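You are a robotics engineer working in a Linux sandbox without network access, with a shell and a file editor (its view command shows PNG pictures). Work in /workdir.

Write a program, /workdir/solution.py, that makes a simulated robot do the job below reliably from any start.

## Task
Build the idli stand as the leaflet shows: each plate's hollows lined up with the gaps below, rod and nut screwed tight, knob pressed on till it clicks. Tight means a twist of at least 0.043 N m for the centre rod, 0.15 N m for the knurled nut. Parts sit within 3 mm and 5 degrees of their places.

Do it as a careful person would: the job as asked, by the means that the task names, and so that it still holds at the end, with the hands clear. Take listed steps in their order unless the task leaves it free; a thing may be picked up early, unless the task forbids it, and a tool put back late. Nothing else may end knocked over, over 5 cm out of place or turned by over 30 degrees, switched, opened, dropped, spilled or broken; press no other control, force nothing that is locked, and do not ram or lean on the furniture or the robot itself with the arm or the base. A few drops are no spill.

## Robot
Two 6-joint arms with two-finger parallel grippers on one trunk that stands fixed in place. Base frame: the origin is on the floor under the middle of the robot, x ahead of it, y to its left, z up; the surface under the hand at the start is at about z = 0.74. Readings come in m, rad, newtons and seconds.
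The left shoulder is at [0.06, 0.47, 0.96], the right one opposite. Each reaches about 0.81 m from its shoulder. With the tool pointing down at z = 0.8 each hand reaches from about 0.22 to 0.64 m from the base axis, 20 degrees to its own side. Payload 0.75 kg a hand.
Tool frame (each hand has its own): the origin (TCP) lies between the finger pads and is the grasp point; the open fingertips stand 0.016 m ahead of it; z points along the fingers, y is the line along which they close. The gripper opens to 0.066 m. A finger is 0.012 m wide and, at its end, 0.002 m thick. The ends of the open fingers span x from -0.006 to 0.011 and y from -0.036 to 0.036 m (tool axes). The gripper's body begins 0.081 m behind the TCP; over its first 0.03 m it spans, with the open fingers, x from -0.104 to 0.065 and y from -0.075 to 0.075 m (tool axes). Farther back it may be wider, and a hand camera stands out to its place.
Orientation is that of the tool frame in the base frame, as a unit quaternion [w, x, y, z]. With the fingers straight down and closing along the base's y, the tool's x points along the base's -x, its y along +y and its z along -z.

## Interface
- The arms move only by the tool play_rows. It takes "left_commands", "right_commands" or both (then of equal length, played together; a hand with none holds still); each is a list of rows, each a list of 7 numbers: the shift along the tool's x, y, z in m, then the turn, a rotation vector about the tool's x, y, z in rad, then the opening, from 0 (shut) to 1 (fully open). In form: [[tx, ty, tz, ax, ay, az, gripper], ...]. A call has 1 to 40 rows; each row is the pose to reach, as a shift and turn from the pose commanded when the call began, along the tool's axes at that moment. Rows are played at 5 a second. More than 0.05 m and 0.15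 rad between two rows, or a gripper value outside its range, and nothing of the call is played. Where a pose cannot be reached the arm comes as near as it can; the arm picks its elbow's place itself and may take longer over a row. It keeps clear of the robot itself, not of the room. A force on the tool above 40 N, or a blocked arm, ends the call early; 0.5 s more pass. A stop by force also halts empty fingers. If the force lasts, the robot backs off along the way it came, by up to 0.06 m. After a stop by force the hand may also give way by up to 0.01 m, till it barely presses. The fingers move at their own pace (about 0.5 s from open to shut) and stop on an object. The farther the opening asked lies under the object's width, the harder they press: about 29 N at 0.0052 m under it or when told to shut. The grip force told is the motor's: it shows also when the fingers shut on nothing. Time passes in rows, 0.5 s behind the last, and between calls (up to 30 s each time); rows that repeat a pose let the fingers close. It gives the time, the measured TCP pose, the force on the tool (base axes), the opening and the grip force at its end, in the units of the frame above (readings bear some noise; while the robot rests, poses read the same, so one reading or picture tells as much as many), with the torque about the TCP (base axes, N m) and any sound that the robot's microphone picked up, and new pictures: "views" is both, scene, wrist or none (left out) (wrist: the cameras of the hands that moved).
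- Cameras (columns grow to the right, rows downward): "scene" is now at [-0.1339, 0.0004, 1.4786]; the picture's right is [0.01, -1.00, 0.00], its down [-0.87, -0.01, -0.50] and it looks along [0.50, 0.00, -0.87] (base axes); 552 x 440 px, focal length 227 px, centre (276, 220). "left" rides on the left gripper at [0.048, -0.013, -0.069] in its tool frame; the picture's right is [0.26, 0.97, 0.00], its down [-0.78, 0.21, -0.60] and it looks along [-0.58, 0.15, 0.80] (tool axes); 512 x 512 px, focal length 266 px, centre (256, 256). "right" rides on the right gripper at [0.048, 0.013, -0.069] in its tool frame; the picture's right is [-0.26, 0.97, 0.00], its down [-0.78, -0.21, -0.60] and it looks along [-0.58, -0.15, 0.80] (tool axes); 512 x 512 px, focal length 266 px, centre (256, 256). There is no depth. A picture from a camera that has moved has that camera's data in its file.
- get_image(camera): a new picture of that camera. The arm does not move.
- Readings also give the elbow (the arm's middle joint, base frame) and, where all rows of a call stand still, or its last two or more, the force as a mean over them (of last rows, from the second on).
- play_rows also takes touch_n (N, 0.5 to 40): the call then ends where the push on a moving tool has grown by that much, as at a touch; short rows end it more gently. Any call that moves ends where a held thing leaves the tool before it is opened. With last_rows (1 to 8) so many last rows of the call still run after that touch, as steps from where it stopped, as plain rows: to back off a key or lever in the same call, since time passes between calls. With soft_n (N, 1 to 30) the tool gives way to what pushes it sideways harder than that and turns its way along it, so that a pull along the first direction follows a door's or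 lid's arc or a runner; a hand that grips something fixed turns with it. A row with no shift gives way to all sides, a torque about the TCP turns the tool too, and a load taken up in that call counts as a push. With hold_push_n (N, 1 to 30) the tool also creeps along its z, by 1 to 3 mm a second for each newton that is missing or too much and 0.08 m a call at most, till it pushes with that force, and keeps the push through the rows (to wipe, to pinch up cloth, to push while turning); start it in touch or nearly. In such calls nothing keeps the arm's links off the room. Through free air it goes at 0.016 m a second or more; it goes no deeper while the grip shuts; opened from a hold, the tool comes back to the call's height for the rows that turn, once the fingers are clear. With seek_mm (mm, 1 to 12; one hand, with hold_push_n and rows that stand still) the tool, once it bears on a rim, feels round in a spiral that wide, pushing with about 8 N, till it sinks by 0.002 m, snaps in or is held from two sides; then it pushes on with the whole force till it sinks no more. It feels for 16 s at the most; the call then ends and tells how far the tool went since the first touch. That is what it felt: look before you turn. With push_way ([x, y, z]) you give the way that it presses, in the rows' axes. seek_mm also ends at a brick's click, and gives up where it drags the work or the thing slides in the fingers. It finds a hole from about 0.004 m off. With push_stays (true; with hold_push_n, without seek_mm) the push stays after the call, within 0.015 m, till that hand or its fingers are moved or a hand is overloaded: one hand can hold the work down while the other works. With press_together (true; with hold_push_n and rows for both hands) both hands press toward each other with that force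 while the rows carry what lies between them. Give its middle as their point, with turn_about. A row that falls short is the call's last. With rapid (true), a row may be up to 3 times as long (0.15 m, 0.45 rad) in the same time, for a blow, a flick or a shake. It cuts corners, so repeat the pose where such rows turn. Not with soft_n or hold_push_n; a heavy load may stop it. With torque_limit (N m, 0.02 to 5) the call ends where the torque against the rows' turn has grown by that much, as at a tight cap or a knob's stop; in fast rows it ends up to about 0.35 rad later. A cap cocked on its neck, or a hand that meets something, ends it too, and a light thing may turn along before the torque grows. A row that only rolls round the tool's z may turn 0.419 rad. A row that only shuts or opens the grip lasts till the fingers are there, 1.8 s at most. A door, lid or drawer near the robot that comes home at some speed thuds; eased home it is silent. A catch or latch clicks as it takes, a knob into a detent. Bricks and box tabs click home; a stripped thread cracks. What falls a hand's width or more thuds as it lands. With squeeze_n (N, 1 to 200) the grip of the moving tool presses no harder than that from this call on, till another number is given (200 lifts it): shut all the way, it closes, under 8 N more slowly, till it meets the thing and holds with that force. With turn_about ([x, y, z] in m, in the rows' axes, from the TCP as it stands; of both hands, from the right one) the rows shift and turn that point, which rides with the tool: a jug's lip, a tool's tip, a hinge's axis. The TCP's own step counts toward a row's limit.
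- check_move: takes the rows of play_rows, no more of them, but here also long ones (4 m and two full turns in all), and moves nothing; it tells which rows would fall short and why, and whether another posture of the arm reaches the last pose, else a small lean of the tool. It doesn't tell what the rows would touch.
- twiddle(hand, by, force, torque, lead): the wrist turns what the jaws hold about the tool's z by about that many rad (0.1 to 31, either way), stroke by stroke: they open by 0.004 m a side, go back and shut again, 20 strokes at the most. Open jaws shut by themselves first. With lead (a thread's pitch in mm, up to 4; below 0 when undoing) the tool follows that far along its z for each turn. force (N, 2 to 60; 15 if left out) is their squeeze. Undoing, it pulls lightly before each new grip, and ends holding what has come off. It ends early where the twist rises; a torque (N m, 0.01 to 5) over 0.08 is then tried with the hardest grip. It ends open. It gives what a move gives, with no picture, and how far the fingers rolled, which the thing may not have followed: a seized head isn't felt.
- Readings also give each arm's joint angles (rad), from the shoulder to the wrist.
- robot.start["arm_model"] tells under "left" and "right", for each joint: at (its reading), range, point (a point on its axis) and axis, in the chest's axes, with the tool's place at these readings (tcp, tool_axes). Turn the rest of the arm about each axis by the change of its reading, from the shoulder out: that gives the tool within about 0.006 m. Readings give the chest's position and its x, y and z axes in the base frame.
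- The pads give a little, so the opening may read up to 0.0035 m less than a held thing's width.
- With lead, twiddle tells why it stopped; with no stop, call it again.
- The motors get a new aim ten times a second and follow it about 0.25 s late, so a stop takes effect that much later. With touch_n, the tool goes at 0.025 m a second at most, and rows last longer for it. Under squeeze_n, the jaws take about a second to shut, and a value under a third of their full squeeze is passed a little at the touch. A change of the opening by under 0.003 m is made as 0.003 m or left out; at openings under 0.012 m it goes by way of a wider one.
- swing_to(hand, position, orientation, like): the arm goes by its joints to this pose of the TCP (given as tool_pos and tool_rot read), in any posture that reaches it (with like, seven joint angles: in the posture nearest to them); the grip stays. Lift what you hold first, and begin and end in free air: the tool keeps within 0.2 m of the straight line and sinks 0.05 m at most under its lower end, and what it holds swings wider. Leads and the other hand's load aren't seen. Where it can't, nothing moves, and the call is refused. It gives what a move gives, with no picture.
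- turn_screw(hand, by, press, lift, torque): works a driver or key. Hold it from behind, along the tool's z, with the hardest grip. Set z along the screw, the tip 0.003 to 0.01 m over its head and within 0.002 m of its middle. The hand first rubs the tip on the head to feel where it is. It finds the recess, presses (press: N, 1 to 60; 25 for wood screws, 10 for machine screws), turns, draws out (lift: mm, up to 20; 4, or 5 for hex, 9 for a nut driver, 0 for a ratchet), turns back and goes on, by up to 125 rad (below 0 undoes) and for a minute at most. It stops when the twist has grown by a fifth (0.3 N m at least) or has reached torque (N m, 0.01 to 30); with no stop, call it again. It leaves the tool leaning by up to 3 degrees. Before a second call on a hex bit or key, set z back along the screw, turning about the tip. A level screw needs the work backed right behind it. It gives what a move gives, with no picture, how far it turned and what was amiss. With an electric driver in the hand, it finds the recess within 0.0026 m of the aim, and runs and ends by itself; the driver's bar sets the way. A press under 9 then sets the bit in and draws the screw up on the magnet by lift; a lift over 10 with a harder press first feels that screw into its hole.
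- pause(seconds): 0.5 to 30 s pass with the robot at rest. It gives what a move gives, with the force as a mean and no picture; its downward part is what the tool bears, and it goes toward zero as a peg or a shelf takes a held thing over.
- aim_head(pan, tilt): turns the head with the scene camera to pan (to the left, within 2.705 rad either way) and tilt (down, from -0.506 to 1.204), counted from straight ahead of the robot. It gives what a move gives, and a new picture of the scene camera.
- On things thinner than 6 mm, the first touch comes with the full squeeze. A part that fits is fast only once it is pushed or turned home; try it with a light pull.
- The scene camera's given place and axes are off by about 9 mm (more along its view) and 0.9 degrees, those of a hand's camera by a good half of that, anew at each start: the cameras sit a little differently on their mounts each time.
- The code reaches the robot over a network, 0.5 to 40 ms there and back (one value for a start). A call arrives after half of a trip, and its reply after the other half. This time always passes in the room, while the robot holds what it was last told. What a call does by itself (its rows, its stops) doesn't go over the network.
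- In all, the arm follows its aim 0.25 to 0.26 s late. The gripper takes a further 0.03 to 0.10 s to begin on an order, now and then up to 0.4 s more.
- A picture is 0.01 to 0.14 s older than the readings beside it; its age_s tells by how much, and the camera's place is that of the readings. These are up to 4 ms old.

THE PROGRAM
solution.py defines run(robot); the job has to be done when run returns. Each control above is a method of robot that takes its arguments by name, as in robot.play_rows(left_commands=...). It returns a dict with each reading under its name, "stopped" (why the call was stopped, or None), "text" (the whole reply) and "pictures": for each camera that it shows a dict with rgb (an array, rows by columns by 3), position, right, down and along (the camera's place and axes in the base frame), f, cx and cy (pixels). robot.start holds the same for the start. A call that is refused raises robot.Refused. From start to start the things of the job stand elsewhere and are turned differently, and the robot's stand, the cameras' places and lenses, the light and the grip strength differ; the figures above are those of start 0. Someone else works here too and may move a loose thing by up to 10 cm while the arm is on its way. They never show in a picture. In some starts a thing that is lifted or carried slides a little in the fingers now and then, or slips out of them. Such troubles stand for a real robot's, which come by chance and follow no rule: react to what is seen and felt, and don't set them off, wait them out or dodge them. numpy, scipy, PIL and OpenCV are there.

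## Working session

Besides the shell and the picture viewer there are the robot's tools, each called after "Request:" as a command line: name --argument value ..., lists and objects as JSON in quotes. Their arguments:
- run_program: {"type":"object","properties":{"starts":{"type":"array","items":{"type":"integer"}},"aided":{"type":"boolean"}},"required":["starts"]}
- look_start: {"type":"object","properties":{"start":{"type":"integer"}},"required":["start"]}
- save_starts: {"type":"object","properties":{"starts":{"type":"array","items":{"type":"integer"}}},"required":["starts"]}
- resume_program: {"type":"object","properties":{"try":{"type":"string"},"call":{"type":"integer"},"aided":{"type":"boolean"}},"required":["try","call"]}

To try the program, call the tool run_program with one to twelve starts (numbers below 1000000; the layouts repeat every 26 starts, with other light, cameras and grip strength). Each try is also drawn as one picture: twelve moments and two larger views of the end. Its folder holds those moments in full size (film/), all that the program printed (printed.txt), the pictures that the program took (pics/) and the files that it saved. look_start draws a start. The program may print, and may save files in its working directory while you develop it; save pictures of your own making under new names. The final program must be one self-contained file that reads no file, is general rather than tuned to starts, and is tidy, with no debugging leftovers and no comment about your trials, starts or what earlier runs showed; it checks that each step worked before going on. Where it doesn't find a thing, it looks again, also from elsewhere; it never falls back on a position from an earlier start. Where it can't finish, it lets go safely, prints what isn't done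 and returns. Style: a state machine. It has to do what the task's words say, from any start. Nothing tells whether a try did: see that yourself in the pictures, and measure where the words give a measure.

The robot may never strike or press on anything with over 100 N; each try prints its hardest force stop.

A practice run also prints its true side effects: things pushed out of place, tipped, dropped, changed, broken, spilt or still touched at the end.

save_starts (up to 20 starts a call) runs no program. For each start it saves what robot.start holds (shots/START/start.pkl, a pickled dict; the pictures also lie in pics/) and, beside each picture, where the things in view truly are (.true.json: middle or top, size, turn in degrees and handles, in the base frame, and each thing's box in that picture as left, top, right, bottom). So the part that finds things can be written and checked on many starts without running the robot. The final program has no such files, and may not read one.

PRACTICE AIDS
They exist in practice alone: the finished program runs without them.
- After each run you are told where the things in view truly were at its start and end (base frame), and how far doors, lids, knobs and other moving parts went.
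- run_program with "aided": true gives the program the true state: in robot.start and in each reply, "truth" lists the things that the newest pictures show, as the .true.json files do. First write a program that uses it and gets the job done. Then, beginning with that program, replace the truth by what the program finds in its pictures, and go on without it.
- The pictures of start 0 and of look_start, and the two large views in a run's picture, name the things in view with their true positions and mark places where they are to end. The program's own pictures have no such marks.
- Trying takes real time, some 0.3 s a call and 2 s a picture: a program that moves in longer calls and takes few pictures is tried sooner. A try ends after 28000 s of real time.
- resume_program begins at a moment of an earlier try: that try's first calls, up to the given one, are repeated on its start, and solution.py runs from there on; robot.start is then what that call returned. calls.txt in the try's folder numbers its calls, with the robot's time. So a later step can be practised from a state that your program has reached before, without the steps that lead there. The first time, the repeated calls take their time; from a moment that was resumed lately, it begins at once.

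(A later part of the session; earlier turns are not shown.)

```bash
cd /workdir; cat src/30_calib.py src/35_parts.py src/37_fit.py
```

```text
# ------------------------------------------------------------- calibration

TABLE_Z, BOARD_Z = 0.740, 0.752
FELT_HALF = np.array([0.1655, 0.4255])
FELT_COLOUR = np.array([50.0, 76.0, 57.0])
PARKED = np.array([-0.15, -0.6, 2.0, 0.0, 1.5, 0.0])
SURVEY = np.array([[-0.57, 0.21, 1.34, 0.73, 1.83, 0.60], [0.37, 0.50, 0.75, 0.53, 1.93, 0.50],
                   [0.83, 0.23, 1.24, -0.06, 1.26, 2.20], [0.67, -0.07, 1.80, 0.50, 1.59, 1.00],
                   [0.82, 0.22, 1.35, -0.60, 1.18, -1.00], [0.55, 0.47, 0.95, -0.69, 1.91, -1.67],
                   [0.03, 0.23, 1.24, -0.03, 1.19, -2.20], [0.27, 0.36, 1.11, -0.61, 1.65, -0.92]])


def greenness(rgb):
    return (rgb[..., 1] - rgb[..., 0]) / (rgb[..., 1] + rgb[..., 0] + 10)


def colour_gains(views, board):
    """Factors that give the felt its true colour in the pictures of one camera."""
    grid = np.mgrid[-0.8:0.81:0.05, -0.9:0.91:0.025].reshape(2, -1).T * FELT_HALF
    points = at_height(board, BOARD_Z) + grid @ rot_z(board[2]).T[:2]
    colours = np.vstack([sample(view.rgb, view.project(points))[view.shows(points)] for view in views]).astype(float)
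    colours = colours[colours.sum(1) > 0.5 * np.median(colours.sum(1))]
    green = greenness(colours)
    return FELT_COLOUR / np.median(colours[green > np.median(green)], axis=0)


def felt_edges(rgb):
    """Pixels where the green felt ends on wood."""
    smooth = cv2.GaussianBlur(rgb, (0, 0), 0.8)
    green = greenness(smooth)
    mask = cv2.morphologyEx((green > 0.02).astype(np.uint8), cv2.MORPH_OPEN, np.ones((3, 3), np.uint8))
    outlines = [c[:, 0] for c in cv2.findContours(mask, cv2.RETR_EXTERNAL, cv2.CHAIN_APPROX_NONE)[0] if len(c) > 60]
    if not outlines:
        return np.zeros((0, 2))
    pixels = np.concatenate(outlines)[::4] + 0.5
    soft = cv2.GaussianBlur(green, (0, 0), 1.5)
    normals = -unit(sample(np.dstack(np.gradient(soft)[::-1]), pixels))
    across = pixels[:, None] + normals[:, None] * np.arange(-4, 5)[:, None]
    shade = sample(green, across)
    good = ((shade[:, 0] > 0.06) & (shade[:, -1] < -0.06) & (sample(smooth.sum(2), across).min(1) > 70)
            & (pixels.min(1) > 6) & np.all(pixels < np.array(rgb.shape[1::-1]) - 6, axis=1))
    offsets, _ = rising_edges(smooth[..., 0] - smooth[..., 1], pixels, normals, 2.5)
    return (pixels + normals * offsets[:, None])[good]


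def felt_misses(view, pixels, board):
    """How far, in pixels, each point lies from the nearest of the felt's four edges."""
    rays, axes, middle = view.rays(pixels), rot_z(board[2]).T, at_height(board, BOARD_Z)
    planes = np.array([np.cross(middle + sign * FELT_HALF[k] * axes[k] - view.pos, axes[1 - k])
                       for k in (0, 1) for sign in (-1, 1)])
    misses = rays @ planes.T * view.f / flat(planes @ view.axes.T)
    return misses[np.arange(len(rays)), np.abs(misses).argmin(1)]


def find_board(view):
    """The board's rough place (x, y, turn) in the scene picture; None if it doesn't show."""
    smooth = cv2.GaussianBlur(view.rgb.astype(np.float32), (0, 0), 0.8)
    mask = (greenness(smooth) > 0.08) & (smooth[..., 1] > 1.08 * smooth[..., 2])
    points = view.at_level(np.argwhere(ndimage.binary_opening(mask))[:, ::-1] + 0.5, BOARD_Z)
    points = points[(np.abs(points[:, 0] - 0.5) < 0.35) & (np.abs(points[:, 1]) < 0.7)]
    if len(points) < 500:
        return None
    return np.r_[np.percentile(points[:, :2], [1, 99], axis=0).mean(0), 0.0]


FINGER_TIP = np.array([[-1.7, 33, 16], [9.3, 35, 16]]) * MM    # two corners of an open finger
FINGER_BACK = np.array([[-0.39, 0.115, -1], [0.2, 0.46, -1]])  # the ways its edges run from them


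def hand_view(view):
    """The same camera, placed in the tool frame."""
    local = copy.copy(view)
    local.pos, local.axes = view.arm.camera_in_tool()
    local.up = view.arm.pose_at(view.q)[1].T @ UP
    return local


def finger_mask(view, gap=FULL_OPENING):
    """The pixels that the fingers cover."""
    mask = np.zeros(view.rgb.shape[:2], np.uint8)
    for side in (-1, 1):
        corners = (np.vstack([FINGER_TIP, FINGER_TIP + FINGER_BACK * 0.092]) - [0, (FULL_OPENING - gap) / 2, 0]) * [1, side, 1]
        cv2.fillConvexPoly(mask, cv2.convexHull(hand_view(view).project(corners).astype(np.int32)), 1)
    return ndimage.binary_dilation(mask, iterations=5)


def finger_outline(views):
    """Points on the open fingers' edges, where these pictures show them, and the edges' normals."""
    steps = [(np.array([1, 0, 0]), t) for t in (2, 3.5, 5, 6.5)] + [(FINGER_BACK[0], t) for t in (6, 12, 18, 24)]
    points, ahead = (np.array([(FINGER_TIP[0] + way * (t + more) * MM) * [1, side, 1]
                               for side in (-1, 1) for way, t in steps]) for more in (0, 1))
    view = hand_view(views[0])
    pixels = view.project(points)
    normals = unit(view.project(ahead) - pixels)[:, ::-1] * [1, -1]
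    inner = view.project(points * [0, 1, 0] + [0.004, 0, 0.006])
    normals *= np.sign(((pixels - inner) * normals).sum(1))[:, None]
    mean = np.mean([v.rgb.sum(2) for v in views], axis=0).astype(np.float32)
    offsets, _ = rising_edges(cv2.GaussianBlur(mean, (0, 0), 1), pixels, normals, 14)
    return points, pixels + normals * offsets[:, None], normals


def calibrate(views, board):
    """Fit joint offsets, shoulders, camera mounts and the board's place to the felt's edges and the fingers.

    Returns the board's place and the usual miss in pixels.
    """
    own = {view.arm: [v for v in views if v.arm is view.arm] for view in views}
    for arm in own:
        arm.gains = colour_gains(own[arm], board)
    edges = [felt_edges(view.colours()) for view in views]
    per_arm = [0.04] * 6 + [0.003] * 3 + [0.008, 0.008, 1e-6] + [0.008] * 3 + [0.01] * 3
    spread = np.array(per_arm * len(own) + [0.03, 0.03, 0.02])
    fingers = {}

    def misses(x):
        for arm, errors in zip(own, (x * spread)[:-3].reshape(-1, 3, 6)):
            arm.offsets, arm.base_error, arm.mount_error = errors
        result = [x]
        for view, pixels in zip(views, edges):
            view.pos, view.axes = view.arm.camera_at(view.q)
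            result.append(felt_misses(view, pixels, board + (x * spread)[-3:]))
        for arm, (points, pixels, normals) in fingers.items():
            result.append(((hand_view(own[arm][0]).project(points) - pixels) * normals).sum(1))
        return np.concatenate(result)

    x = np.zeros(len(spread))
    for scale in (10, 3, None, 3, 0.7):
        if scale is None:
            fingers.update({arm: finger_outline(own[arm]) for arm in own})
        else:
            x = least_squares(misses, x, loss="cauchy", f_scale=scale, max_nfev=10).x
            miss = misses(x)
    for arm in own:
        arm.note(arm.reply)
    for view in views:
        view.hidden = finger_mask(view)
    return board + (x * spread)[-3:], float(np.median(np.abs(miss)))


# ------------------------------------------------------------------- parts

def ring(count):
    """Level unit vectors, evenly spread."""
    angles = (np.arange(count) + 0.5) * 2 * np.pi / count
    return np.c_[np.cos(angles), np.sin(angles), np.zeros(count)]


def edge_rows(points, first, second, length, crease=True, hole=False):
    """Edge points, each with the normals of the two faces that meet there and the length it stands for."""
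    rows = np.zeros((len(points), 12))
    rows[:, :3], rows[:, 3:6], rows[:, 6:9], rows[:, 9:] = points * MM, first, second, (length, crease, hole)
    return rows


def turned_edges(profile, sides=True):
    """The edges of a turned part; its profile (radius, z in mm) runs from the hole's top round to its bottom."""
    profile = np.array(profile, float)
    normals = unit(np.diff(profile, axis=0)[:, ::-1] * [-1, 1])
    normals = np.vstack([[-1, 0], normals, [-1, 0]])
    rows = []
    for k, (r, z) in enumerate(profile):
        face, other = (normals[k], normals[k + 1]) if k else (normals[1], normals[0])
        last = k == len(profile) - 1
        if r > 0 and (k == 0 or last or face[0] * other[1] - face[1] * other[0] < 0):
            out = ring(int(8 * np.sqrt(r)))
            rows.append(edge_rows(out * r + UP * z, out * face[0] + UP * face[1], out * other[0] + UP * other[1],
                                  2 * np.pi * r / len(out), hole=k == 0 or last))
        if sides and not last and other[0] > 0.9 and k:
            out, half = ring(20), rot_z(np.pi / 20)
            for t in (0.2, 0.5, 0.8):
                r1, z1 = profile[k] + t * (profile[k + 1] - profile[k])
                rows.append(edge_rows(out * r1 * 1.005 + UP * z1, out @ half, out @ half.T,
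                                      (z - profile[k + 1, 1]) / 3, crease=False))
    return np.vstack(rows)


def thrice(rows):
    """The same edges at every third of a turn."""
    return np.vstack([np.c_[(rows[:, :9].reshape(-1, 3) @ rot_z(a).T).reshape(-1, 9), rows[:, 9:]]
                      for a in np.arange(3) * 120 * DEG])


def rim_edges(radius, z, count, hole=False, length=None):
    """The rim of a face that looks up."""
    out = ring(count)
    return edge_rows(out * radius + UP * z, UP, -out if hole else out, length or 2 * np.pi * radius / count, hole=hole)


def plate_edges():
    """The rim, the hub and the steam holes, which lie between the hollows."""
    holes = np.vstack([[0, 0, 0], ring(6) * 8]) + [-52, 0, -4.7]
    dots = [edge_rows(centre + ring(4) * 1.4, UP, -ring(4), 4.0, hole=True) for centre in holes]
    return np.vstack([rim_edges(4.2, 5.6, 12, hole=True), rim_edges(11, 5.6, 20),
                      rim_edges(74, -3.4, 54, length=3.5), thrice(np.vstack(dots))])


def foot_edges():
    """The top edges of the hub and the legs."""
    leg = [edge_rows(np.array([[x, side * 10, -7.3] for x in range(20, 67, 5)]), UP, [0, side, 0], 5.0) for side in (-1, 1)]
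    leg.append(edge_rows(np.array([[68, y, -7.3] for y in (-7.5, -2.5, 2.5, 7.5)]), UP, [1, 0, 0], 5.0))
    return np.vstack([rim_edges(3.9, 6, 12, hole=True), rim_edges(12.2, 6, 24), thrice(np.vstack(leg))])


def rod_edges():
    """The tip, the thread below it and the collar's top."""
    return np.vstack([turned_edges([(0, 35.5), (2.2, 35.5), (3, 34.7), (3, 24.5), (4, 23.5), (4, 9), (0, 9)]),
                      rim_edges(9.5, -130, 36)])


@dataclass(frozen=True, eq=False)
class Kind:
    """A sort of part. Its origin is the middle of the cylinder that the fingers hold."""
    name: str
    finish: str              # steel, brass, black or wood
    edges: np.ndarray
    radius: float            # of that cylinder
    below: float             # from the origin down to the face that seats on the stand
    above: float             # from the origin up to the top
    rest: float              # height of the origin over what the part stands on
    extent: float            # radius of the whole part
    period: float = 0.0      # turn after which it looks the same; 0 if round
    two_ways: bool = False   # fits either way up


FOOT = Kind("foot", "steel", foot_edges(), 12 * MM, 22 * MM, 6 * MM, 22 * MM, 70 * MM, 120 * DEG)
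PLATE = Kind("plate", "steel", plate_edges(), 11 * MM, 7 * MM, 6 * MM, 18 * MM, 73 * MM, 120 * DEG)
ROD = Kind("rod", "steel", rod_edges(), 4 * MM, 150 * MM, 35 * MM, 150 * MM, 10 * MM)
SOCKET = Kind("socket", "wood", turned_edges([(9.7, 9), (18.1, 9), (18.1, -9), (0, -9)]),
              18 * MM, 9 * MM, 9 * MM, 9 * MM, 18 * MM)
SLEEVE = Kind("sleeve", "brass", turned_edges([(4.2, 7.4), (7.9, 7.4), (7.9, -7.4), (4.2, -7.4)]),
              8 * MM, 7.5 * MM, 7.5 * MM, 7.5 * MM, 8 * MM, two_ways=True)
WASHER = Kind("washer", "steel", turned_edges([(4.5, 1), (11, 1), (11, -1), (4.5, -1)], False),
              11 * MM, 1 * MM, 1 * MM, 1 * MM, 11 * MM, two_ways=True)
NUT = Kind("nut", "steel", turned_edges([(4, 4.7), (14, 4.7), (14, -4), (8, -4), (8, -7.5), (4, -7.5)], False),
           14 * MM, 7.5 * MM, 4.5 * MM, 7.5 * MM, 14 * MM)
KNOB = Kind("knob", "black", turned_edges([(0, 7), (12, 7), (15, 4), (15, -4.5), (8.6, -6.5), (8.6, -20.5), (3, -20.5)]),
            15 * MM, 20.5 * MM, 6.5 * MM, 20.5 * MM, 15 * MM)


class Part:
    """One thing and its pose; the frame's z is its axis, its x points to a leg or a hollow."""

    def __init__(self, kind, pos, rot=None):
        self.kind, self.pos, self.rot = kind, np.array(pos, float), np.eye(3) if rot is None else rot
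        self.score = self.match = 0.0        # how well it showed when last seen: in mm of edge, and out of 1

    @property
    def axis(self):
        return self.rot[:, 2]

    @property
    def yaw(self):
        return bearing(self.rot[:, 0])

    def spheres(self):
        """Spheres (x, y, z, radius) that fill the part, in its own frame."""
        if self.kind is PLATE:
            sheet = np.vstack([ring(24) * 0.063, ring(14) * 0.044, ring(8) * 0.024]) - 0.008 * UP
            return np.vstack([np.c_[sheet, [0.012] * 46], [0, 0, -0.004, 0.012]])
        if self.kind is FOOT:
            legs = [[*(r * heading(a)[:2]), -0.015, 0.012] for r in (0.022, 0.035, 0.048, 0.06) for a in np.arange(3) * 120 * DEG]
            return np.array(legs + [[0, 0, -0.005, 0.013]])
        if self.kind is ROD:
            return np.array([[0, 0, z, 0.007] for z in np.linspace(-0.143, 0.03, 13)])
        return np.array([[0, 0, 0, self.kind.radius + 2 * MM]])

    def columns(self):
        """Upright cylinders (x, y, radius, top) that cover the part."""
        if self.kind is ROD and self.axis[2] > 0.9:
            return np.array([[*self.pos[:2], 0.006, self.pos[2] + ROD.above]])
        spheres = self.spheres()
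        centres = self.pos + spheres[:, :3] @ self.rot.T
        rise = 0.3 if self.kind in (PLATE, FOOT) else 1.0
        tops = centres[:, 2] + spheres[:, 3] * np.r_[[rise] * (len(spheres) - 1), 0.9]
        return np.c_[centres[:, :2], spheres[:, 3], tops]


LEAFLET_TOP, PEG_TOP = 1.03, 0.764


class World:
    """The board and what lies about on it."""

    def __init__(self, board):
        self.board = board
        self.loose = []                      # parts that lie about
        self.built = []                      # parts of the stand, from the foot up
        self.posts = np.zeros((0, 4))        # the leaflet, the pegs and the rod's socket, as columns
        self.front = 0.0                     # x of the table's front edge

    def inside(self, points):
        """How far these points lie within the board's edge."""
        local = (points[..., :2] - self.board[:2]) @ rot_z(self.board[2])[:2, :2]
        return (FELT_HALF + 4 * MM - np.abs(local)).min(-1)

    def floor(self, points):
        return np.where(self.inside(points) > 0, BOARD_Z, TABLE_Z)

    def resting(self, kind, place, rot):
        """Such a part at this place, let down till it touches the board or the table."""
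        if kind.period:
            return Part(kind, at_height(place, self.floor(place) + kind.rest), rot)
        points = kind.edges[:, :3] @ rot.T + at_height(place, 0)
        return Part(kind, at_height(place, (self.floor(points) - points[:, 2]).max()), rot)

    def columns(self, ignore=()):
        return np.vstack([self.posts] + [p.columns() for p in self.loose + self.built if p not in ignore])

    def room(self, spheres, columns):
        """The least distance of these spheres from the table and the columns."""
        centres, radii = spheres[:, :3], spheres[:, 3]
        board = np.hypot(np.minimum(self.inside(centres), 0), np.maximum(centres[:, 2] - BOARD_Z, 0))
        floor = np.minimum(board, centres[:, 2] - TABLE_Z)
        aside = np.maximum(flat(centres[:, None, :2] - columns[:, :2]) - columns[:, 2], 0)
        things = np.hypot(aside, np.maximum(centres[:, 2:] - columns[:, 3], 0)).min(1, initial=1.0)
        return float((np.minimum(floor, things) - radii).min())


# ---------------------------------------------------- fitting parts to views

RANDOM = np.random.default_rng(0)


def ramp(value, zero, one):
    return np.clip((value - zero) / (one - zero), 0, 1)


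def layers(view, finish):
    """Three maps of a picture: how much it looks like this finish, its brightness, and where it is unhidden."""
    if finish not in view.maps:
        colours = cv2.GaussianBlur(view.colours(), (0, 0), 0.7) / FELT_COLOUR[1]
        red, green, blue = np.moveaxis(colours, 2, 0)
        most = colours.max(2)
        grey = ramp((most - colours.min(2)) / (most + 0.1), 0.27, 0.12)
        likeness = {"steel": lambda: np.maximum(grey * ramp(most, 0.55, 1.0), view.rgb.min(2) > 240),
                    "black": lambda: np.maximum(grey * ramp(most, 2.0, 1.4), ramp(most, 0.55, 0.35)),
                    "brass": lambda: ramp((blue + 0.05) / (green + 0.05), 0.66, 0.52),
                    "wood": lambda: ramp((red - green) / (red + green + 0.1), -0.08, 0.08)
                    * ramp((blue + 0.05) / (green + 0.05), 0.5, 0.62) * (1 - grey)}[finish]()
        clear = np.zeros(most.shape)
        clear[2:-2, 2:-2] = ~view.hidden[2:-2, 2:-2]
        view.maps[finish] = np.dstack([likeness, colours.mean(2), clear]).astype(np.float32)
    return view.maps[finish]


def outline(kind, view, positions, rots):
    """A part's edges in a picture, for many poses: pixels, normals, visible lengths and steps in likeness.

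    Bare steel shows its own colour only where it mirrors what is above it.
    """
    edges = kind.edges
    points, first, second = edges[:, :3], edges[:, 3:6], edges[:, 6:9]
    crease, hole = edges[:, 10] > 0, edges[:, 11] > 0
    eye = np.einsum("pji,pj->pi", rots, view.pos - positions)
    sight = unit(eye[:, None] - points)
    facing = [(sight * normal).sum(2) for normal in (first, second)]
    seen = [facing[0] > 0.03, (facing[1] > 0.03) & ~hole]
    shows = np.where(crease, seen[0] | seen[1], seen[0] ^ seen[1])
    if kind in (NUT, KNOB):
        reach = -points[:, 2] / np.where(np.abs(sight[..., 2]) > 1e-6, sight[..., 2], 1e-6)
        shows &= (reach < 0) | (flat(points + sight * reach[..., None]) > kind.radius - 0.5 * MM)
    if kind.finish == "steel":
        up = view.up @ rots
        rise = np.einsum("pni,pi->pn", sight, up)
        seen = [s * ramp(2 * f * (up @ n.T) - rise, -0.1, 0.2) for s, f, n in zip(seen, facing, (first, second))]
    across = np.cross(unit(np.cross(first, second)), sight)
    to_camera = view.axes @ rots
    local = (points - eye[:, None]) @ to_camera.transpose(0, 2, 1)
    level = local[..., :2] / np.maximum(local[..., 2:], 1e-3)
    turned = across @ to_camera.transpose(0, 2, 1)
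    normals = unit(turned[..., :2] - level * turned[..., 2:])
    lengths = shows * edges[:, 9] * np.linalg.norm(across, axis=2)
    return view.centre + view.f * level, normals, lengths, seen[0] * 1.0 - seen[1]


def scores(kind, views, positions, rots, reach):
    """For many poses, the length of edge that the pictures bear out, and the most that they could."""
    gained, possible = np.zeros(len(positions)), np.zeros(len(positions))
    for view in views:
        pixels, normals, lengths, steps = outline(kind, view, positions, rots)
        gap = normals * max(1.2, reach * view.f / np.linalg.norm(positions[0] - view.pos))
        inner, outer = (sample(layers(view, kind.finish), pixels + sign * gap) for sign in (-1, 1))
        lengths = lengths * inner[..., 2] * outer[..., 2]
        contrast = np.abs(inner[..., 1] - outer[..., 1]) / (inner[..., 1] + outer[..., 1] + 0.2)
        worth = steps * (inner[..., 0] - outer[..., 0]) - 0.25 * np.abs(steps) + 0.6 * contrast / (contrast + 0.1) - 0.2
        gained += (lengths * worth).sum(1)
        possible += (lengths * (0.75 * np.abs(steps) + 0.3)).sum(1)
    return gained, possible


def moved(positions, rots, changes):
    """Poses after shifts, tips about the base's x and y, and turns about their own axes."""
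    tips, turns = (Rotation.from_rotvec(changes[:, 3:] * which).as_matrix() for which in ([1, 1, 0], [0, 0, 1]))
    return positions + changes[:, :3], tips @ rots @ turns


def search(guesses, views, spread, count=400):
    """The best pose within about this spread of one of the guesses."""
    kind, spread = guesses[0].kind, np.asarray(spread, float)
    positions, rots = np.array([g.pos for g in guesses]), np.array([g.rot for g in guesses])
    picks = np.arange(count) % len(guesses)
    changes = RANDOM.uniform(-1, 1, (count, 6)) * spread * (np.arange(count) >= len(guesses))[:, None]
    step = np.minimum(spread / 2, [2.5 * MM] * 3 + [0.2, 0.2, 0.06])
    for reach, keep in zip(np.array([2.2, 1.8, 1.5, 1.2, 1.0, 0.8, 0.6, 0.5]) * MM, (24, 16, 12, 10, 8, 6, 4, 1)):
        positions, rots = moved(positions[picks], rots[picks], changes)
        best = np.argsort(-scores(kind, views, positions, rots, reach)[0])[:keep]
        picks = np.tile(best, 120 // keep)
        changes = RANDOM.normal(size=(len(picks), 6)) * step * (reach / (2.2 * MM)) ** 1.3
        changes[:keep] = 0
    return rated(Part(kind, positions[best[0]], rots[best[0]]), views)


def rated(part, views):
    gained, possible = scores(part.kind, views, part.pos[None], part.rot[None], 0.6 * MM)
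    part.score, part.match = gained[0], gained[0] / max(possible[0], 40.0)
    return part


def polish(part, views, doubt, prior=None):
    """Fit the part's edges to a fraction of a pixel; doubt says how far it may leave the prior pose."""
    kind, prior, doubt = part.kind, prior or part, np.maximum(doubt, 1e-6)
    tip = np.cross(prior.axis, part.axis)
    change = np.r_[part.pos - prior.pos, tip[:2], vector_of((rot_of(tip) @ prior.rot).T @ part.rot)[2]]
    change = change * (doubt > 1e-6)
    nudges = np.vstack([np.zeros(6), np.eye(6) * 1e-5])
    for reach in (2.0, 1.5, 1.0):
        rows, misses, weights = [], [], []
        for view in views:
            pixels, normals, lengths, steps = outline(kind, view, *moved(prior.pos, prior.rot, change + nudges))
            image = layers(view, kind.finish)
            inner, outer = (sample(image, pixels[0] + sign * 2 * normals[0]) for sign in (-1, 1))
            way = normals[0] * np.where(outer[:, 1] > inner[:, 1], 1, -1)[:, None]
            offsets, slopes = rising_edges(image[..., 1].copy(), pixels[0], way, reach)
            strength = np.clip(slopes / (inner[:, 1] + outer[:, 1] + 0.2) / 0.05, 0, 1)
            rows.append(((pixels[1:] - pixels[0]) * way).sum(2).T / 1e-5)
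            misses.append(offsets)
            weights.append(np.minimum(lengths[0], 1) * inner[:, 2] * outer[:, 2] * strength ** 2
                           * (0.3 + 0.7 * np.abs(steps[0])))
        rows, misses, weights, step = np.vstack(rows), np.concatenate(misses), np.concatenate(weights), np.zeros(6)
        for _ in range(4):
            weighted = rows.T * weights / (1 + ((misses - rows @ step) / (0.4 * reach)) ** 2)
            step = np.linalg.solve(weighted @ rows + np.diag(doubt ** -2), weighted @ misses - change / doubt ** 2)
        change = change + step
    positions, rots = moved(prior.pos, prior.rot, change[None])
    return rated(Part(kind, positions[0], rots[0]), views)
```

```bash
cd /workdir; cat src/38_find.py src/40_route.py src/45_plan.py
```

```text
# ------------------------------------------------------------ finding parts

CELL = 2 * MM
LYING = [rot_z(a) @ rot_y(tilt) for tilt in np.arange(30, 151, 30) * DEG for a in np.arange(12) * 30 * DEG]
UPSIDE_DOWN = rot_y(np.pi)
GREY = (WASHER, NUT, KNOB)                   # these take a close look to tell apart


class Map:
    """The table from above, put together from pictures."""
    CORNER = np.array([-0.23, -0.54])

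    def __init__(self, world, views):
        self.world, self.layers, self.axes = world, {}, rot_z(world.board[2])[:2, :2]
        level = (np.moveaxis(np.mgrid[:280, :540], 0, 2) * CELL + self.CORNER) @ self.axes.T + world.board[:2]
        self.points = np.dstack([level, world.floor(level) + 12 * MM]).astype(np.float32)
        self.sources = [(view, view.project(self.points).astype(np.float32),
                         (view.pos[2] - BOARD_Z) / ((view.pos - self.points) ** 2).sum(2)) for view in views]

    def likeness(self, finish):
        if finish not in self.layers:
            total, weights = 0.0, 1e-3
            for view, pixels, weight in self.sources:
                seen = sample(layers(view, finish), pixels)
                total, weights = total + weight * seen[..., 2] * seen[..., 0], weights + weight * seen[..., 2]
            self.layers[finish] = (total / weights).astype(np.float32)
        return self.layers[finish]

    def uncovered(self, columns, margin=3 * MM):
        free = np.ones(self.points.shape[:2], np.uint8)
        cells = ((columns[:, :2] - self.world.board[:2]) @ self.axes - self.CORNER) / CELL
        for (row, column), radius in zip(cells, (columns[:, 2] + margin) / CELL):
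            cv2.circle(free, (round(column), round(row)), round(radius), 0, -1)
        return free > 0

    def spots(self, likeness, within, circles, count, least, turns=(0.0,)):
        """Up to count places, each with a turn, where this footprint of circles stands out."""
        grid = np.moveaxis(np.mgrid[-42:43, -42:43], 0, 2) * CELL
        ratings = []
        for turn in turns:
            centres = circles[:, :2] @ rot_z(turn - self.world.board[2])[:2, :2].T
            distance = (flat(grid[:, :, None] - centres) - circles[:, 2]).min(2)
            inside, around = distance < -2 * MM, np.abs(distance - 5 * MM) < 2.5 * MM
            ratings.append(cv2.filter2D(likeness.astype(np.float32), -1, inside / inside.sum() - around / around.sum()))
        rating, found = np.max(ratings, axis=0) * within, []
        while len(found) < count and rating.max() > least:
            cell = np.unravel_index(rating.argmax(), rating.shape)
            found.append((self.points[cell].astype(float), turns[np.argmax([r[cell] for r in ratings])]))
            rating[flat(self.points - self.points[cell]) < 1.3 * (flat(circles) + circles[:, 2]).max() + 3 * MM] = 0
        return found

    def sightings(self, kind, count):
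        """What looks like a part of this kind and is not a known thing."""
        world, ahead = self.world, self.points[..., 0]
        likeness = np.maximum(self.likeness("steel"), self.likeness("black")) if kind in GREY else self.likeness(kind.finish)
        likeness = likeness * self.uncovered(world.columns(), 4 * MM) * (ahead > world.front - 0.02 * (kind is SLEEVE))
        within = world.inside(self.points) > 0.02 if kind is SOCKET else ahead < world.board[0] + 0.24
        circles = np.array([[0, 0, kind.extent + 2 * MM]]) if kind is not FOOT else Part(kind, UP).columns()
        turns = np.arange(0, 120, 8) * DEG if kind is FOOT else (0.0,)
        found = self.spots(likeness, within, circles, count, 0.3 if kind.period else 0.15, turns)
        return [world.resting(kind, place, rot_z(turn)) for place, turn in found]

    def table_front(self):
        """The x at which the wood begins."""
        wooden = np.median(self.likeness("wood"), axis=1) > 0.5
        return self.points[wooden.argmax(), :, 0].mean() + 2 * MM

    def leaflet(self):
        """Columns along the front of the tall, pale thing behind the board."""
        pale = (self.likeness("steel") > 0.5) & self.uncovered(self.world.columns(), 8 * MM)
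        pale = ndimage.binary_opening(pale & (self.points[..., 0] > self.world.board[0] + FELT_HALF[0]), np.ones((12, 20)))
        fronts = [self.points[strip.argmax(), 8 * k] for k, strip in enumerate(pale.T[::8]) if strip.any()]
        return np.array([[x + 0.02, y, 0.02, LEAFLET_TOP] for x, y, _ in fronts]).reshape(-1, 4)

    def pegs(self):
        """Columns for the small wooden pegs on the felt."""
        free = (self.world.inside(self.points) > 15 * MM) & self.uncovered(self.world.columns(), 7 * MM)
        found = self.spots(self.likeness("wood"), free, np.array([[0, 0, 5 * MM]]), 12, 0.13)
        return np.array([[x, y, 4 * MM, PEG_TOP] for (x, y, _), _ in found]).reshape(-1, 4)


def hide(view, parts):
    """Mark the pixels that these parts cover as hidden."""
    mask = view.hidden.astype(np.uint8)
    for part in parts:
        spheres = part.spheres()
        centres = part.pos + spheres[:, :3] @ part.rot.T
        depths = (centres - view.pos) @ view.axes[2]
        for pixel, depth, radius in zip(view.project(centres), depths, spheres[:, 3] + 4 * MM):
            if depth > 0.03:
                cv2.circle(mask, pixel.round().astype(int).tolist(), int(1.3 * view.f * radius / depth) + 2, 1, -1)
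    view.hidden = mask > 0


def locate(world, kind, place, views, within=6 * MM):
    """The pose, among all that such a part can lie in about this place, that best explains the views."""
    upright = world.resting(kind, place, np.eye(3))
    if kind.period:
        turns = [Part(kind, upright.pos, rot_z(a)) for a in np.arange(0, 120, 5) * DEG]
        level = search(turns, views, [within, within, 0, 0, 0, 0.05], 1500)
        tipped = search([level], views, [0.004, 0.004, 0.008, 0.22, 0.22, 0.2], 1500)
    else:
        guesses = [upright] + [Part(kind, at_height(place, PEG_TOP - 1 * MM))] * (kind is WASHER)
        level = search(guesses, views, [within, within, 0, 0, 0, 0], 300)
        guesses = guesses if kind in (WASHER, SOCKET) else [world.resting(kind, place, rot) for rot in LYING + [UPSIDE_DOWN] * 4]
        tipped = search(guesses, views, [within, within, 0.003, 0.25, 0.25, 0], 4000)
    turn = 0.1 * (kind.period > 0)
    level = polish(level, views, [0.003, 0.003, 0.4 * MM, 0, 0, turn])
    tipped = polish(tipped, views, [0.003, 0.003, 0.002, 0.1, 0.1, turn])
    return tipped if tipped.score > 1.1 * level.score + 3 else level


# ------------------------------------------------------------------ routes

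GRIP = np.array([0.0035, 0.0, 0.011])        # the spot between the fingertips that holds things
FINGER_BODY = ((0.003, 0.002, 0.011, 0.005), (0.001, 0.004, -0.002, 0.009),
               (-0.003, 0.009, -0.022, 0.017), (-0.006, 0.016, -0.05, 0.027))
HAND_BODY = np.array([[x, y, -0.098, 0.022] for x in (-0.02, 0.007) for y in (-0.058, -0.029, 0, 0.029, 0.058)]
                     + [[-0.088, y, -0.113, 0.023] for y in (-0.008, 0.008)]
                     + [[-0.062, 0, -0.134, 0.025], [0, 0, -0.125, 0.042], [0, 0, -0.16, 0.042]])
VIEW_RAY = unit(np.array([0.0, -0.45, 1.0]))  # where in the picture the fingers hide least


def arm_spheres(arm, q, opening, load=None):
    """Spheres that fill the fingers, from their tips, the hand, what it holds and the forearm."""
    (elbow, wrist, pos), rot = arm.links_at(q)
    fingers = [[x, sign * (opening / 2 + y), z, r] for x, y, z, r in FINGER_BODY for sign in (-1, 1)]
    camera = [0.051, arm.mount[0][1], -0.082, 0.02]
    local = np.vstack([fingers, camera, HAND_BODY] + ([] if load is None else [load]))
    forearm = [[*(wrist + (elbow - wrist) * t), 0.045] for t in np.linspace(0, 1, 7)]
    return np.vstack([np.c_[pos + local[:, :3] @ rot.T, local[:, 3]], forearm])


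def raised(arm, q, z):
    """The same posture with the tool lifted to z, drawn in as far as reach demands."""
    pos, rot = arm.pose_at(q)
    inward = unit(at_height(SHOULDER[arm.side] - pos, 0))
    for back in np.arange(0, 0.2, 0.015):
        lifted = arm.joints_for(at_height(pos, max(z, pos[2])) + inward * back, rot)
        if lifted is not None and np.abs(lifted - q)[3:].max() < 1.5:
            return lifted
    lifted = q.copy()
    lifted[1] -= max(z - pos[2], 0) / flat(pos - SHOULDER[arm.side])
    return lifted


def route(arm, world, goal, load=None):
    """Rows that take the arm to these joints clear of everything; None if there are none."""
    columns = world.columns()

    def room(q):
        return world.room(arm_spheres(arm, q, max(arm.opening, arm.gap), load), columns)

    def leg(start, end):
        if np.abs(end - start).max() < 1e-3:
            return []
        return arm.line_path(start, *arm.pose_at(end), step=0.028) or arm.joint_path(start, end)

    def way_out(q, z):
        """From q up to the height z: straight, or else after drawing the fingers back."""
        pos, rot = arm.pose_at(q)
        least = min(room(q) - 3 * MM, 0.012)
        for back in (0, 0.03, 0.06):
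            drawn = arm.joints_for(pos - back * rot[:, 2], rot) if back else q
            if drawn is not None:
                rows = leg(q, drawn) + leg(drawn, raised(arm, drawn, z))
                if all(room(row) > least for row in rows):
                    return [q] + rows
        return None

    for z in (0.0, 0.85, 0.9, 0.96, 1.02, 1.08, 1.14, 1.2):
        rise, sink = way_out(arm.aim, z), way_out(goal, z)
        if rise and sink:
            across = arm.joint_path(rise[-1], sink[-1])
            wanted = 0.025 if z or len(across) > 3 else min(room(arm.aim) - 3 * MM, room(goal) - 3 * MM, 0.025)
            if all(room(q) > wanted for q in across[:-1]):
                return rise[1:] + across + sink[-2::-1]
    return None


def travel(arm, world, goal, load=None):
    path = route(arm, world, goal, load)
    if path is None:
        raise Trouble("no clear way for the %s arm" % arm.side)
    arm.trim[:] = 0
    arm.follow(path)
    arm.learn()


def viewpoints(arm, world, target, distance, lowest=35 * DEG):
    """Clear postures that look at the target, each with the direction of its view."""
    place, axes = arm.camera_in_tool()
    outward, columns, found = bearing(target - SHOULDER[arm.side]), world.columns(), []
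    for yaw in outward + np.arange(-1.5, 1.51, 0.25):
        for tilt in (-0.15, 0.05, 0.25, 0.45, 0.65):
            rot = tool_rot(yaw, tilt)
            ray = rot @ (VIEW_RAY @ axes)
            q = arm.joints_for(target - ray * distance - rot @ place, rot)
            if (q is not None and -ray[2] > np.sin(lowest)
                    and world.room(arm_spheres(arm, q, FULL_OPENING), columns) > 0.02):
                found.append((q, ray))
    return found


# ----------------------------------------------------------------- grasping

ORDER = [FOOT, ROD] + [PLATE, SLEEVE] * 5 + [WASHER, NUT, KNOB]
ROD_TOP = 0.205                              # over the board, with the rod screwed home
COLLAR_TOP = 0.038
TIP_LENGTH = 12 * MM                         # of the rod's plain tip, above its thread
THREAD_RUN = 7.5 * MM                        # from where a thread catches till it is home
KNOB_DEPTH = 9 * MM                          # how far the knob slips over the tip before it has to be pressed
PITCHES = np.arange(-24, 25) * 0.13          # of the tool against a part's axis
AZIMUTHS = np.arange(36) * 10 * DEG
HOVER = 45 * MM


def carried(hold, pos, rot):
    """Where a part that is held like this lies at this pose of the tool."""
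    return Part(hold.kind, pos + rot @ hold.pos, rot @ hold.rot)


def hold_of(part, pos, rot):
    """The part in the frame of a tool that closes on it: centred, and square to the pads."""
    place, axes = rot.T @ (part.pos - pos), rot.T @ part.rot
    if part.kind.two_ways and axes[2, 2] > 0:
        axes = axes @ UPSIDE_DOWN
    square = rot_y(np.arctan2(axes[0, 2], axes[2, 2]))
    if part.kind.period:
        square = turn_onto(axes[:, 2], square[:, 2]) @ axes
    return Part(part.kind, place * [1, 0, 1], square)


def tool_for(hold, goal):
    """The pose of the tool that brings a held part to the goal."""
    rot = goal.rot @ hold.rot.T
    return goal.pos - rot @ hold.pos, rot


def opening_for(kind):
    return 2 * kind.radius + 15 * MM


def effort(arm, world, columns, pos, rot, rises, opening):
    """What it costs to work at this pose and to rise from it; infinite where the arm can't or would touch."""
    postures = []
    for rise in rises:
        q = arm.joints_for(pos + rise * UP, rot)
        if q is None or (postures and np.abs(q - postures[-1]).max() > 1.0):
            return np.inf
        postures.append(q)
    spheres = arm_spheres(arm, postures[0], opening)
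    tips, body = world.room(spheres[:4], columns), world.room(spheres[4:], columns)
    if tips < 0 or body < 4 * MM:
        return np.inf
    _, _, elbow, twist, bend, roll = np.abs(postures).T
    strain = (3 * np.maximum(0.8 - elbow, 0) + 4 * np.maximum(0.7 - bend, 0) + 0.3 * twist
              + 0.1 * roll + 2 * np.maximum(roll - 2.4, 0))
    return strain.max() + 0.5 * ramp(tips, 4 * MM, 0) + ramp(body, 15 * MM, 4 * MM) + 0.5 * (rot[2, 0] > 0.1)


@dataclass
class Plan:
    """How an arm takes a part, and the pose that it is to bring it to."""
    arm: Arm
    part: Part
    pos: np.ndarray
    rot: np.ndarray
    cost: float
    goal: Part = None
    goals: list = None                       # all the poses that would do
    rise: float = HOVER                      # the height that the part comes down from
    final: bool = True

    @property
    def hold(self):
        return hold_of(self.part, self.pos, self.rot)


def grasps(arm, world, part):
    """The clear ways for this arm to take the part, the easiest first."""
    kind, columns, found = part.kind, world.columns(ignore=[part]), []
    spot = part.pos + UP * (3.5 * MM if kind.period else 1.5 * MM)
    lean = part.rot.T @ UP
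    rises = (0, HOVER + 15 * MM * (kind is ROD))
    for azimuth in AZIMUTHS + bearing(lean):
        if abs(heading(azimuth + np.pi / 2) @ lean) > 0.15:
            continue
        for pitch in PITCHES[(PITCHES > -0.1) & (PITCHES < 1)] if kind.period else PITCHES:
            rot = part.rot @ tool_rot(azimuth, pitch)
            if rot[2, 2] < -0.45:
                pos = spot - rot @ GRIP
                cost = effort(arm, world, columns, pos, rot, rises, opening_for(kind))
                if cost < np.inf:
                    found.append(Plan(arm, part, pos, rot, cost))
    return sorted(found, key=lambda plan: plan.cost)


def turned(goal):
    """The poses of a part that all fill the same place."""
    turns = np.arange(3) * goal.kind.period if goal.kind.period else AZIMUTHS
    return [Part(goal.kind, goal.pos, rot_z(turn) @ goal.rot) for turn in turns]


def placing(arm, world, hold, goals, rise=HOVER, ignore=()):
    """Among these poses the one that the held part is brought down to most easily, and the cost."""
    columns, best = world.columns(ignore), (np.inf, None)
    for goal in goals:
        pos, rot = tool_for(hold, goal)
        cost = effort(arm, world, columns, pos, rot, np.linspace(0, rise, 2 + int(rise / 0.06)), opening_for(hold.kind))
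        if cost < best[0]:
            best = cost, goal
    return best


def cheapest(world, options, goals, rise=HOVER):
    """Among these grasps the one that makes for the easiest move to one of the goals; None if none does."""
    known, best = {}, None
    for plan in sorted(options, key=lambda plan: plan.cost):
        if best is not None and plan.cost > best.cost:
            break
        hold = plan.hold
        key = plan.arm, tuple(hold.rot.round(2).flat)
        if key not in known:
            known[key] = placing(plan.arm, world, hold, goals, rise, [plan.part])
        cost, goal = known[key]
        if goal is not None and (best is None or plan.cost + cost < best.cost):
            best = Plan(plan.arm, plan.part, plan.pos, plan.rot, plan.cost + cost, goal, goals, rise)
    return best


# ----------------------------------------------------------------- planning

def seat(built, kind):
    """The pose in which the next part first rests on the stand, and how far above it the rod ends."""
    foot = built[0]
    if kind is ROD:
        return Part(kind, at_height(foot.pos, BOARD_Z + FOOT.rest + FOOT.above + ROD.below)), 0.0
    top = BOARD_Z + ROD_TOP
    stack = BOARD_Z + COLLAR_TOP + sum(part.kind.below + part.kind.above for part in built[2:])
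    bottom = {NUT: stack + THREAD_RUN, KNOB: top - KNOB_DEPTH}.get(kind, stack)
    plates = sum(part.kind is PLATE for part in built)
    return Part(kind, at_height(foot.pos, bottom + kind.below), rot_z(foot.yaw + (plates + 1) * 60 * DEG)), top - bottom


def board_grid(world, step=0.01):
    grid = np.mgrid[-0.16:0.161:step, -0.42:0.421:step].reshape(2, -1).T
    return at_height(world.board, BOARD_Z) + grid @ rot_z(world.board[2]).T[:2]


def gaps(points, columns):
    """How far each point lies from the nearest of these columns."""
    return (flat(points[:, None, :2] - columns[:, :2]) - columns[:, 2]).min(1, initial=1.0)


def keep_off(kind):
    """How far from the stand's axis a loose part has to lie to be picked up later."""
    return PLATE.extent + kind.extent + (6 if kind.period else 20) * MM


def choose_site(arms, world):
    """Where to build: one arm must work there from straight above, and the other must reach it."""
    points = board_grid(world)
    reach = np.array([flat(points - SHOULDER[arm.side]) for arm in arms])
    near, far = reach.min(0), reach.max(0)
    cost = (200 * np.maximum(near - 0.535, 0) + 15 * np.maximum(near - 0.5, 0) + 60 * np.maximum(far - 0.72, 0)
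            + 10 * np.maximum(far - 0.66, 0) + 0.7 * (reach.argmin(0) > 0))
    for part in world.loose:
        lack = keep_off(part.kind) - flat(points - part.pos)
        if part.kind not in (FOOT, ROD):
            cost += (lack > 0) * {WASHER: 50, PLATE: 8}.get(part.kind, 1) + 0.4 * ramp(lack, -0.04, 0)
    fixed = np.vstack([world.posts] + [part.columns() for part in world.loose if part.kind in (ROD, WASHER)])
    for point in points[np.argsort(cost)[:300]]:
        feet = stances(world, FOOT, point, 0.0)[:12]
        room = [min(world.inside(legs).min() - 4 * MM, gaps(legs, fixed).min() - 8 * MM) - legs[0, 2]
                for legs in (foot.columns() for foot in feet)]
        if max(room) > 0 and gaps(point[None], fixed)[0] > 0.04:
            return feet[np.argmax(room)]
    raise Trouble("there is no room for the stand")


def spare_spots(arm, world, part, site):
    """Free places on the board for this part, the handiest for this arm first."""
    points = board_grid(world, 0.02)
    room = np.minimum(gaps(points, world.columns(ignore=[part])) - 10 * MM, world.inside(points) - 10 * MM) - part.kind.extent
    clear = flat(points - site.pos) - keep_off(part.kind) - 0.02
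    cost = (np.abs(flat(points - SHOULDER[arm.side]) - 0.46) + 2 * np.maximum(0.05 - room, 0)
            + np.maximum(0.08 - clear, 0) + 0.2 * flat(points - part.pos))
    spots = []
    for k in np.argsort(cost):
        if min(room[k], clear[k]) > 0 and all(flat(points[k] - spot) > 0.05 for spot in spots) and len(spots) < 4:
            spots.append(points[k])
    return spots


def stances(world, kind, spot, tilt):
    """The poses in which such a part can rest on this spot, tipped over by tilt."""
    stance = world.resting(kind, spot, rot_y(tilt))
    return [Part(kind, stance.pos, rot_z(a) @ stance.rot) for a in AZIMUTHS]


def put_aside(arms, world, part, site, useful=lambda world, part: True):
    """A plan that sets the part down elsewhere, as upright as it can, and such that it is useful there."""
    options = {arm: grasps(arm, world, part) for arm in arms}
    others = copy.copy(world)
    others.loose = [other for other in world.loose if other is not part]
    fallback = None
    for tilt in (0,) if part.kind.period else (0, 90, -90, 180):
        for arm in sorted(arms, key=lambda arm: flat(part.pos - SHOULDER[arm.side])):
            for spot in spare_spots(arm, world, part, site) if options[arm] else ():
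                plan = cheapest(world, options[arm], stances(world, part.kind, spot, tilt * DEG))
                if plan is not None:
                    plan.final, fallback = False, fallback or plan
                    if useful(others, plan.goal):
                        return plan
    return fallback


def way_down(arm, world, hold, site):
    """A plan that puts a held part down on a free place, as upright as it can; None if there is none."""
    part = carried(hold, arm.pos, arm.rot)
    for tilt in (0,) if part.kind.period else (0, 90, -90, 180):
        for spot in spare_spots(arm, world, part, site):
            goals = stances(world, part.kind, spot, tilt * DEG)
            cost, goal = placing(arm, world, hold, goals)
            if goal is not None:
                return Plan(arm, part, arm.pos, arm.rot, cost, goal, goals, final=False)
    return None


def fetch_plan(arms, world, parts, goal, rise, site):
    """How to bring one of these parts to the goal, or first to a better place; None if there is no way."""
    def direct(world, parts):
        options = [plan for part in parts for arm in arms for plan in grasps(arm, world, part)]
        return cheapest(world, options, turned(goal), rise + HOVER)

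    plan = direct(world, parts)
    for part in parts:
        plan = plan or put_aside(arms, world, part, site, lambda others, moved: direct(others, [moved]))
    return plan
```

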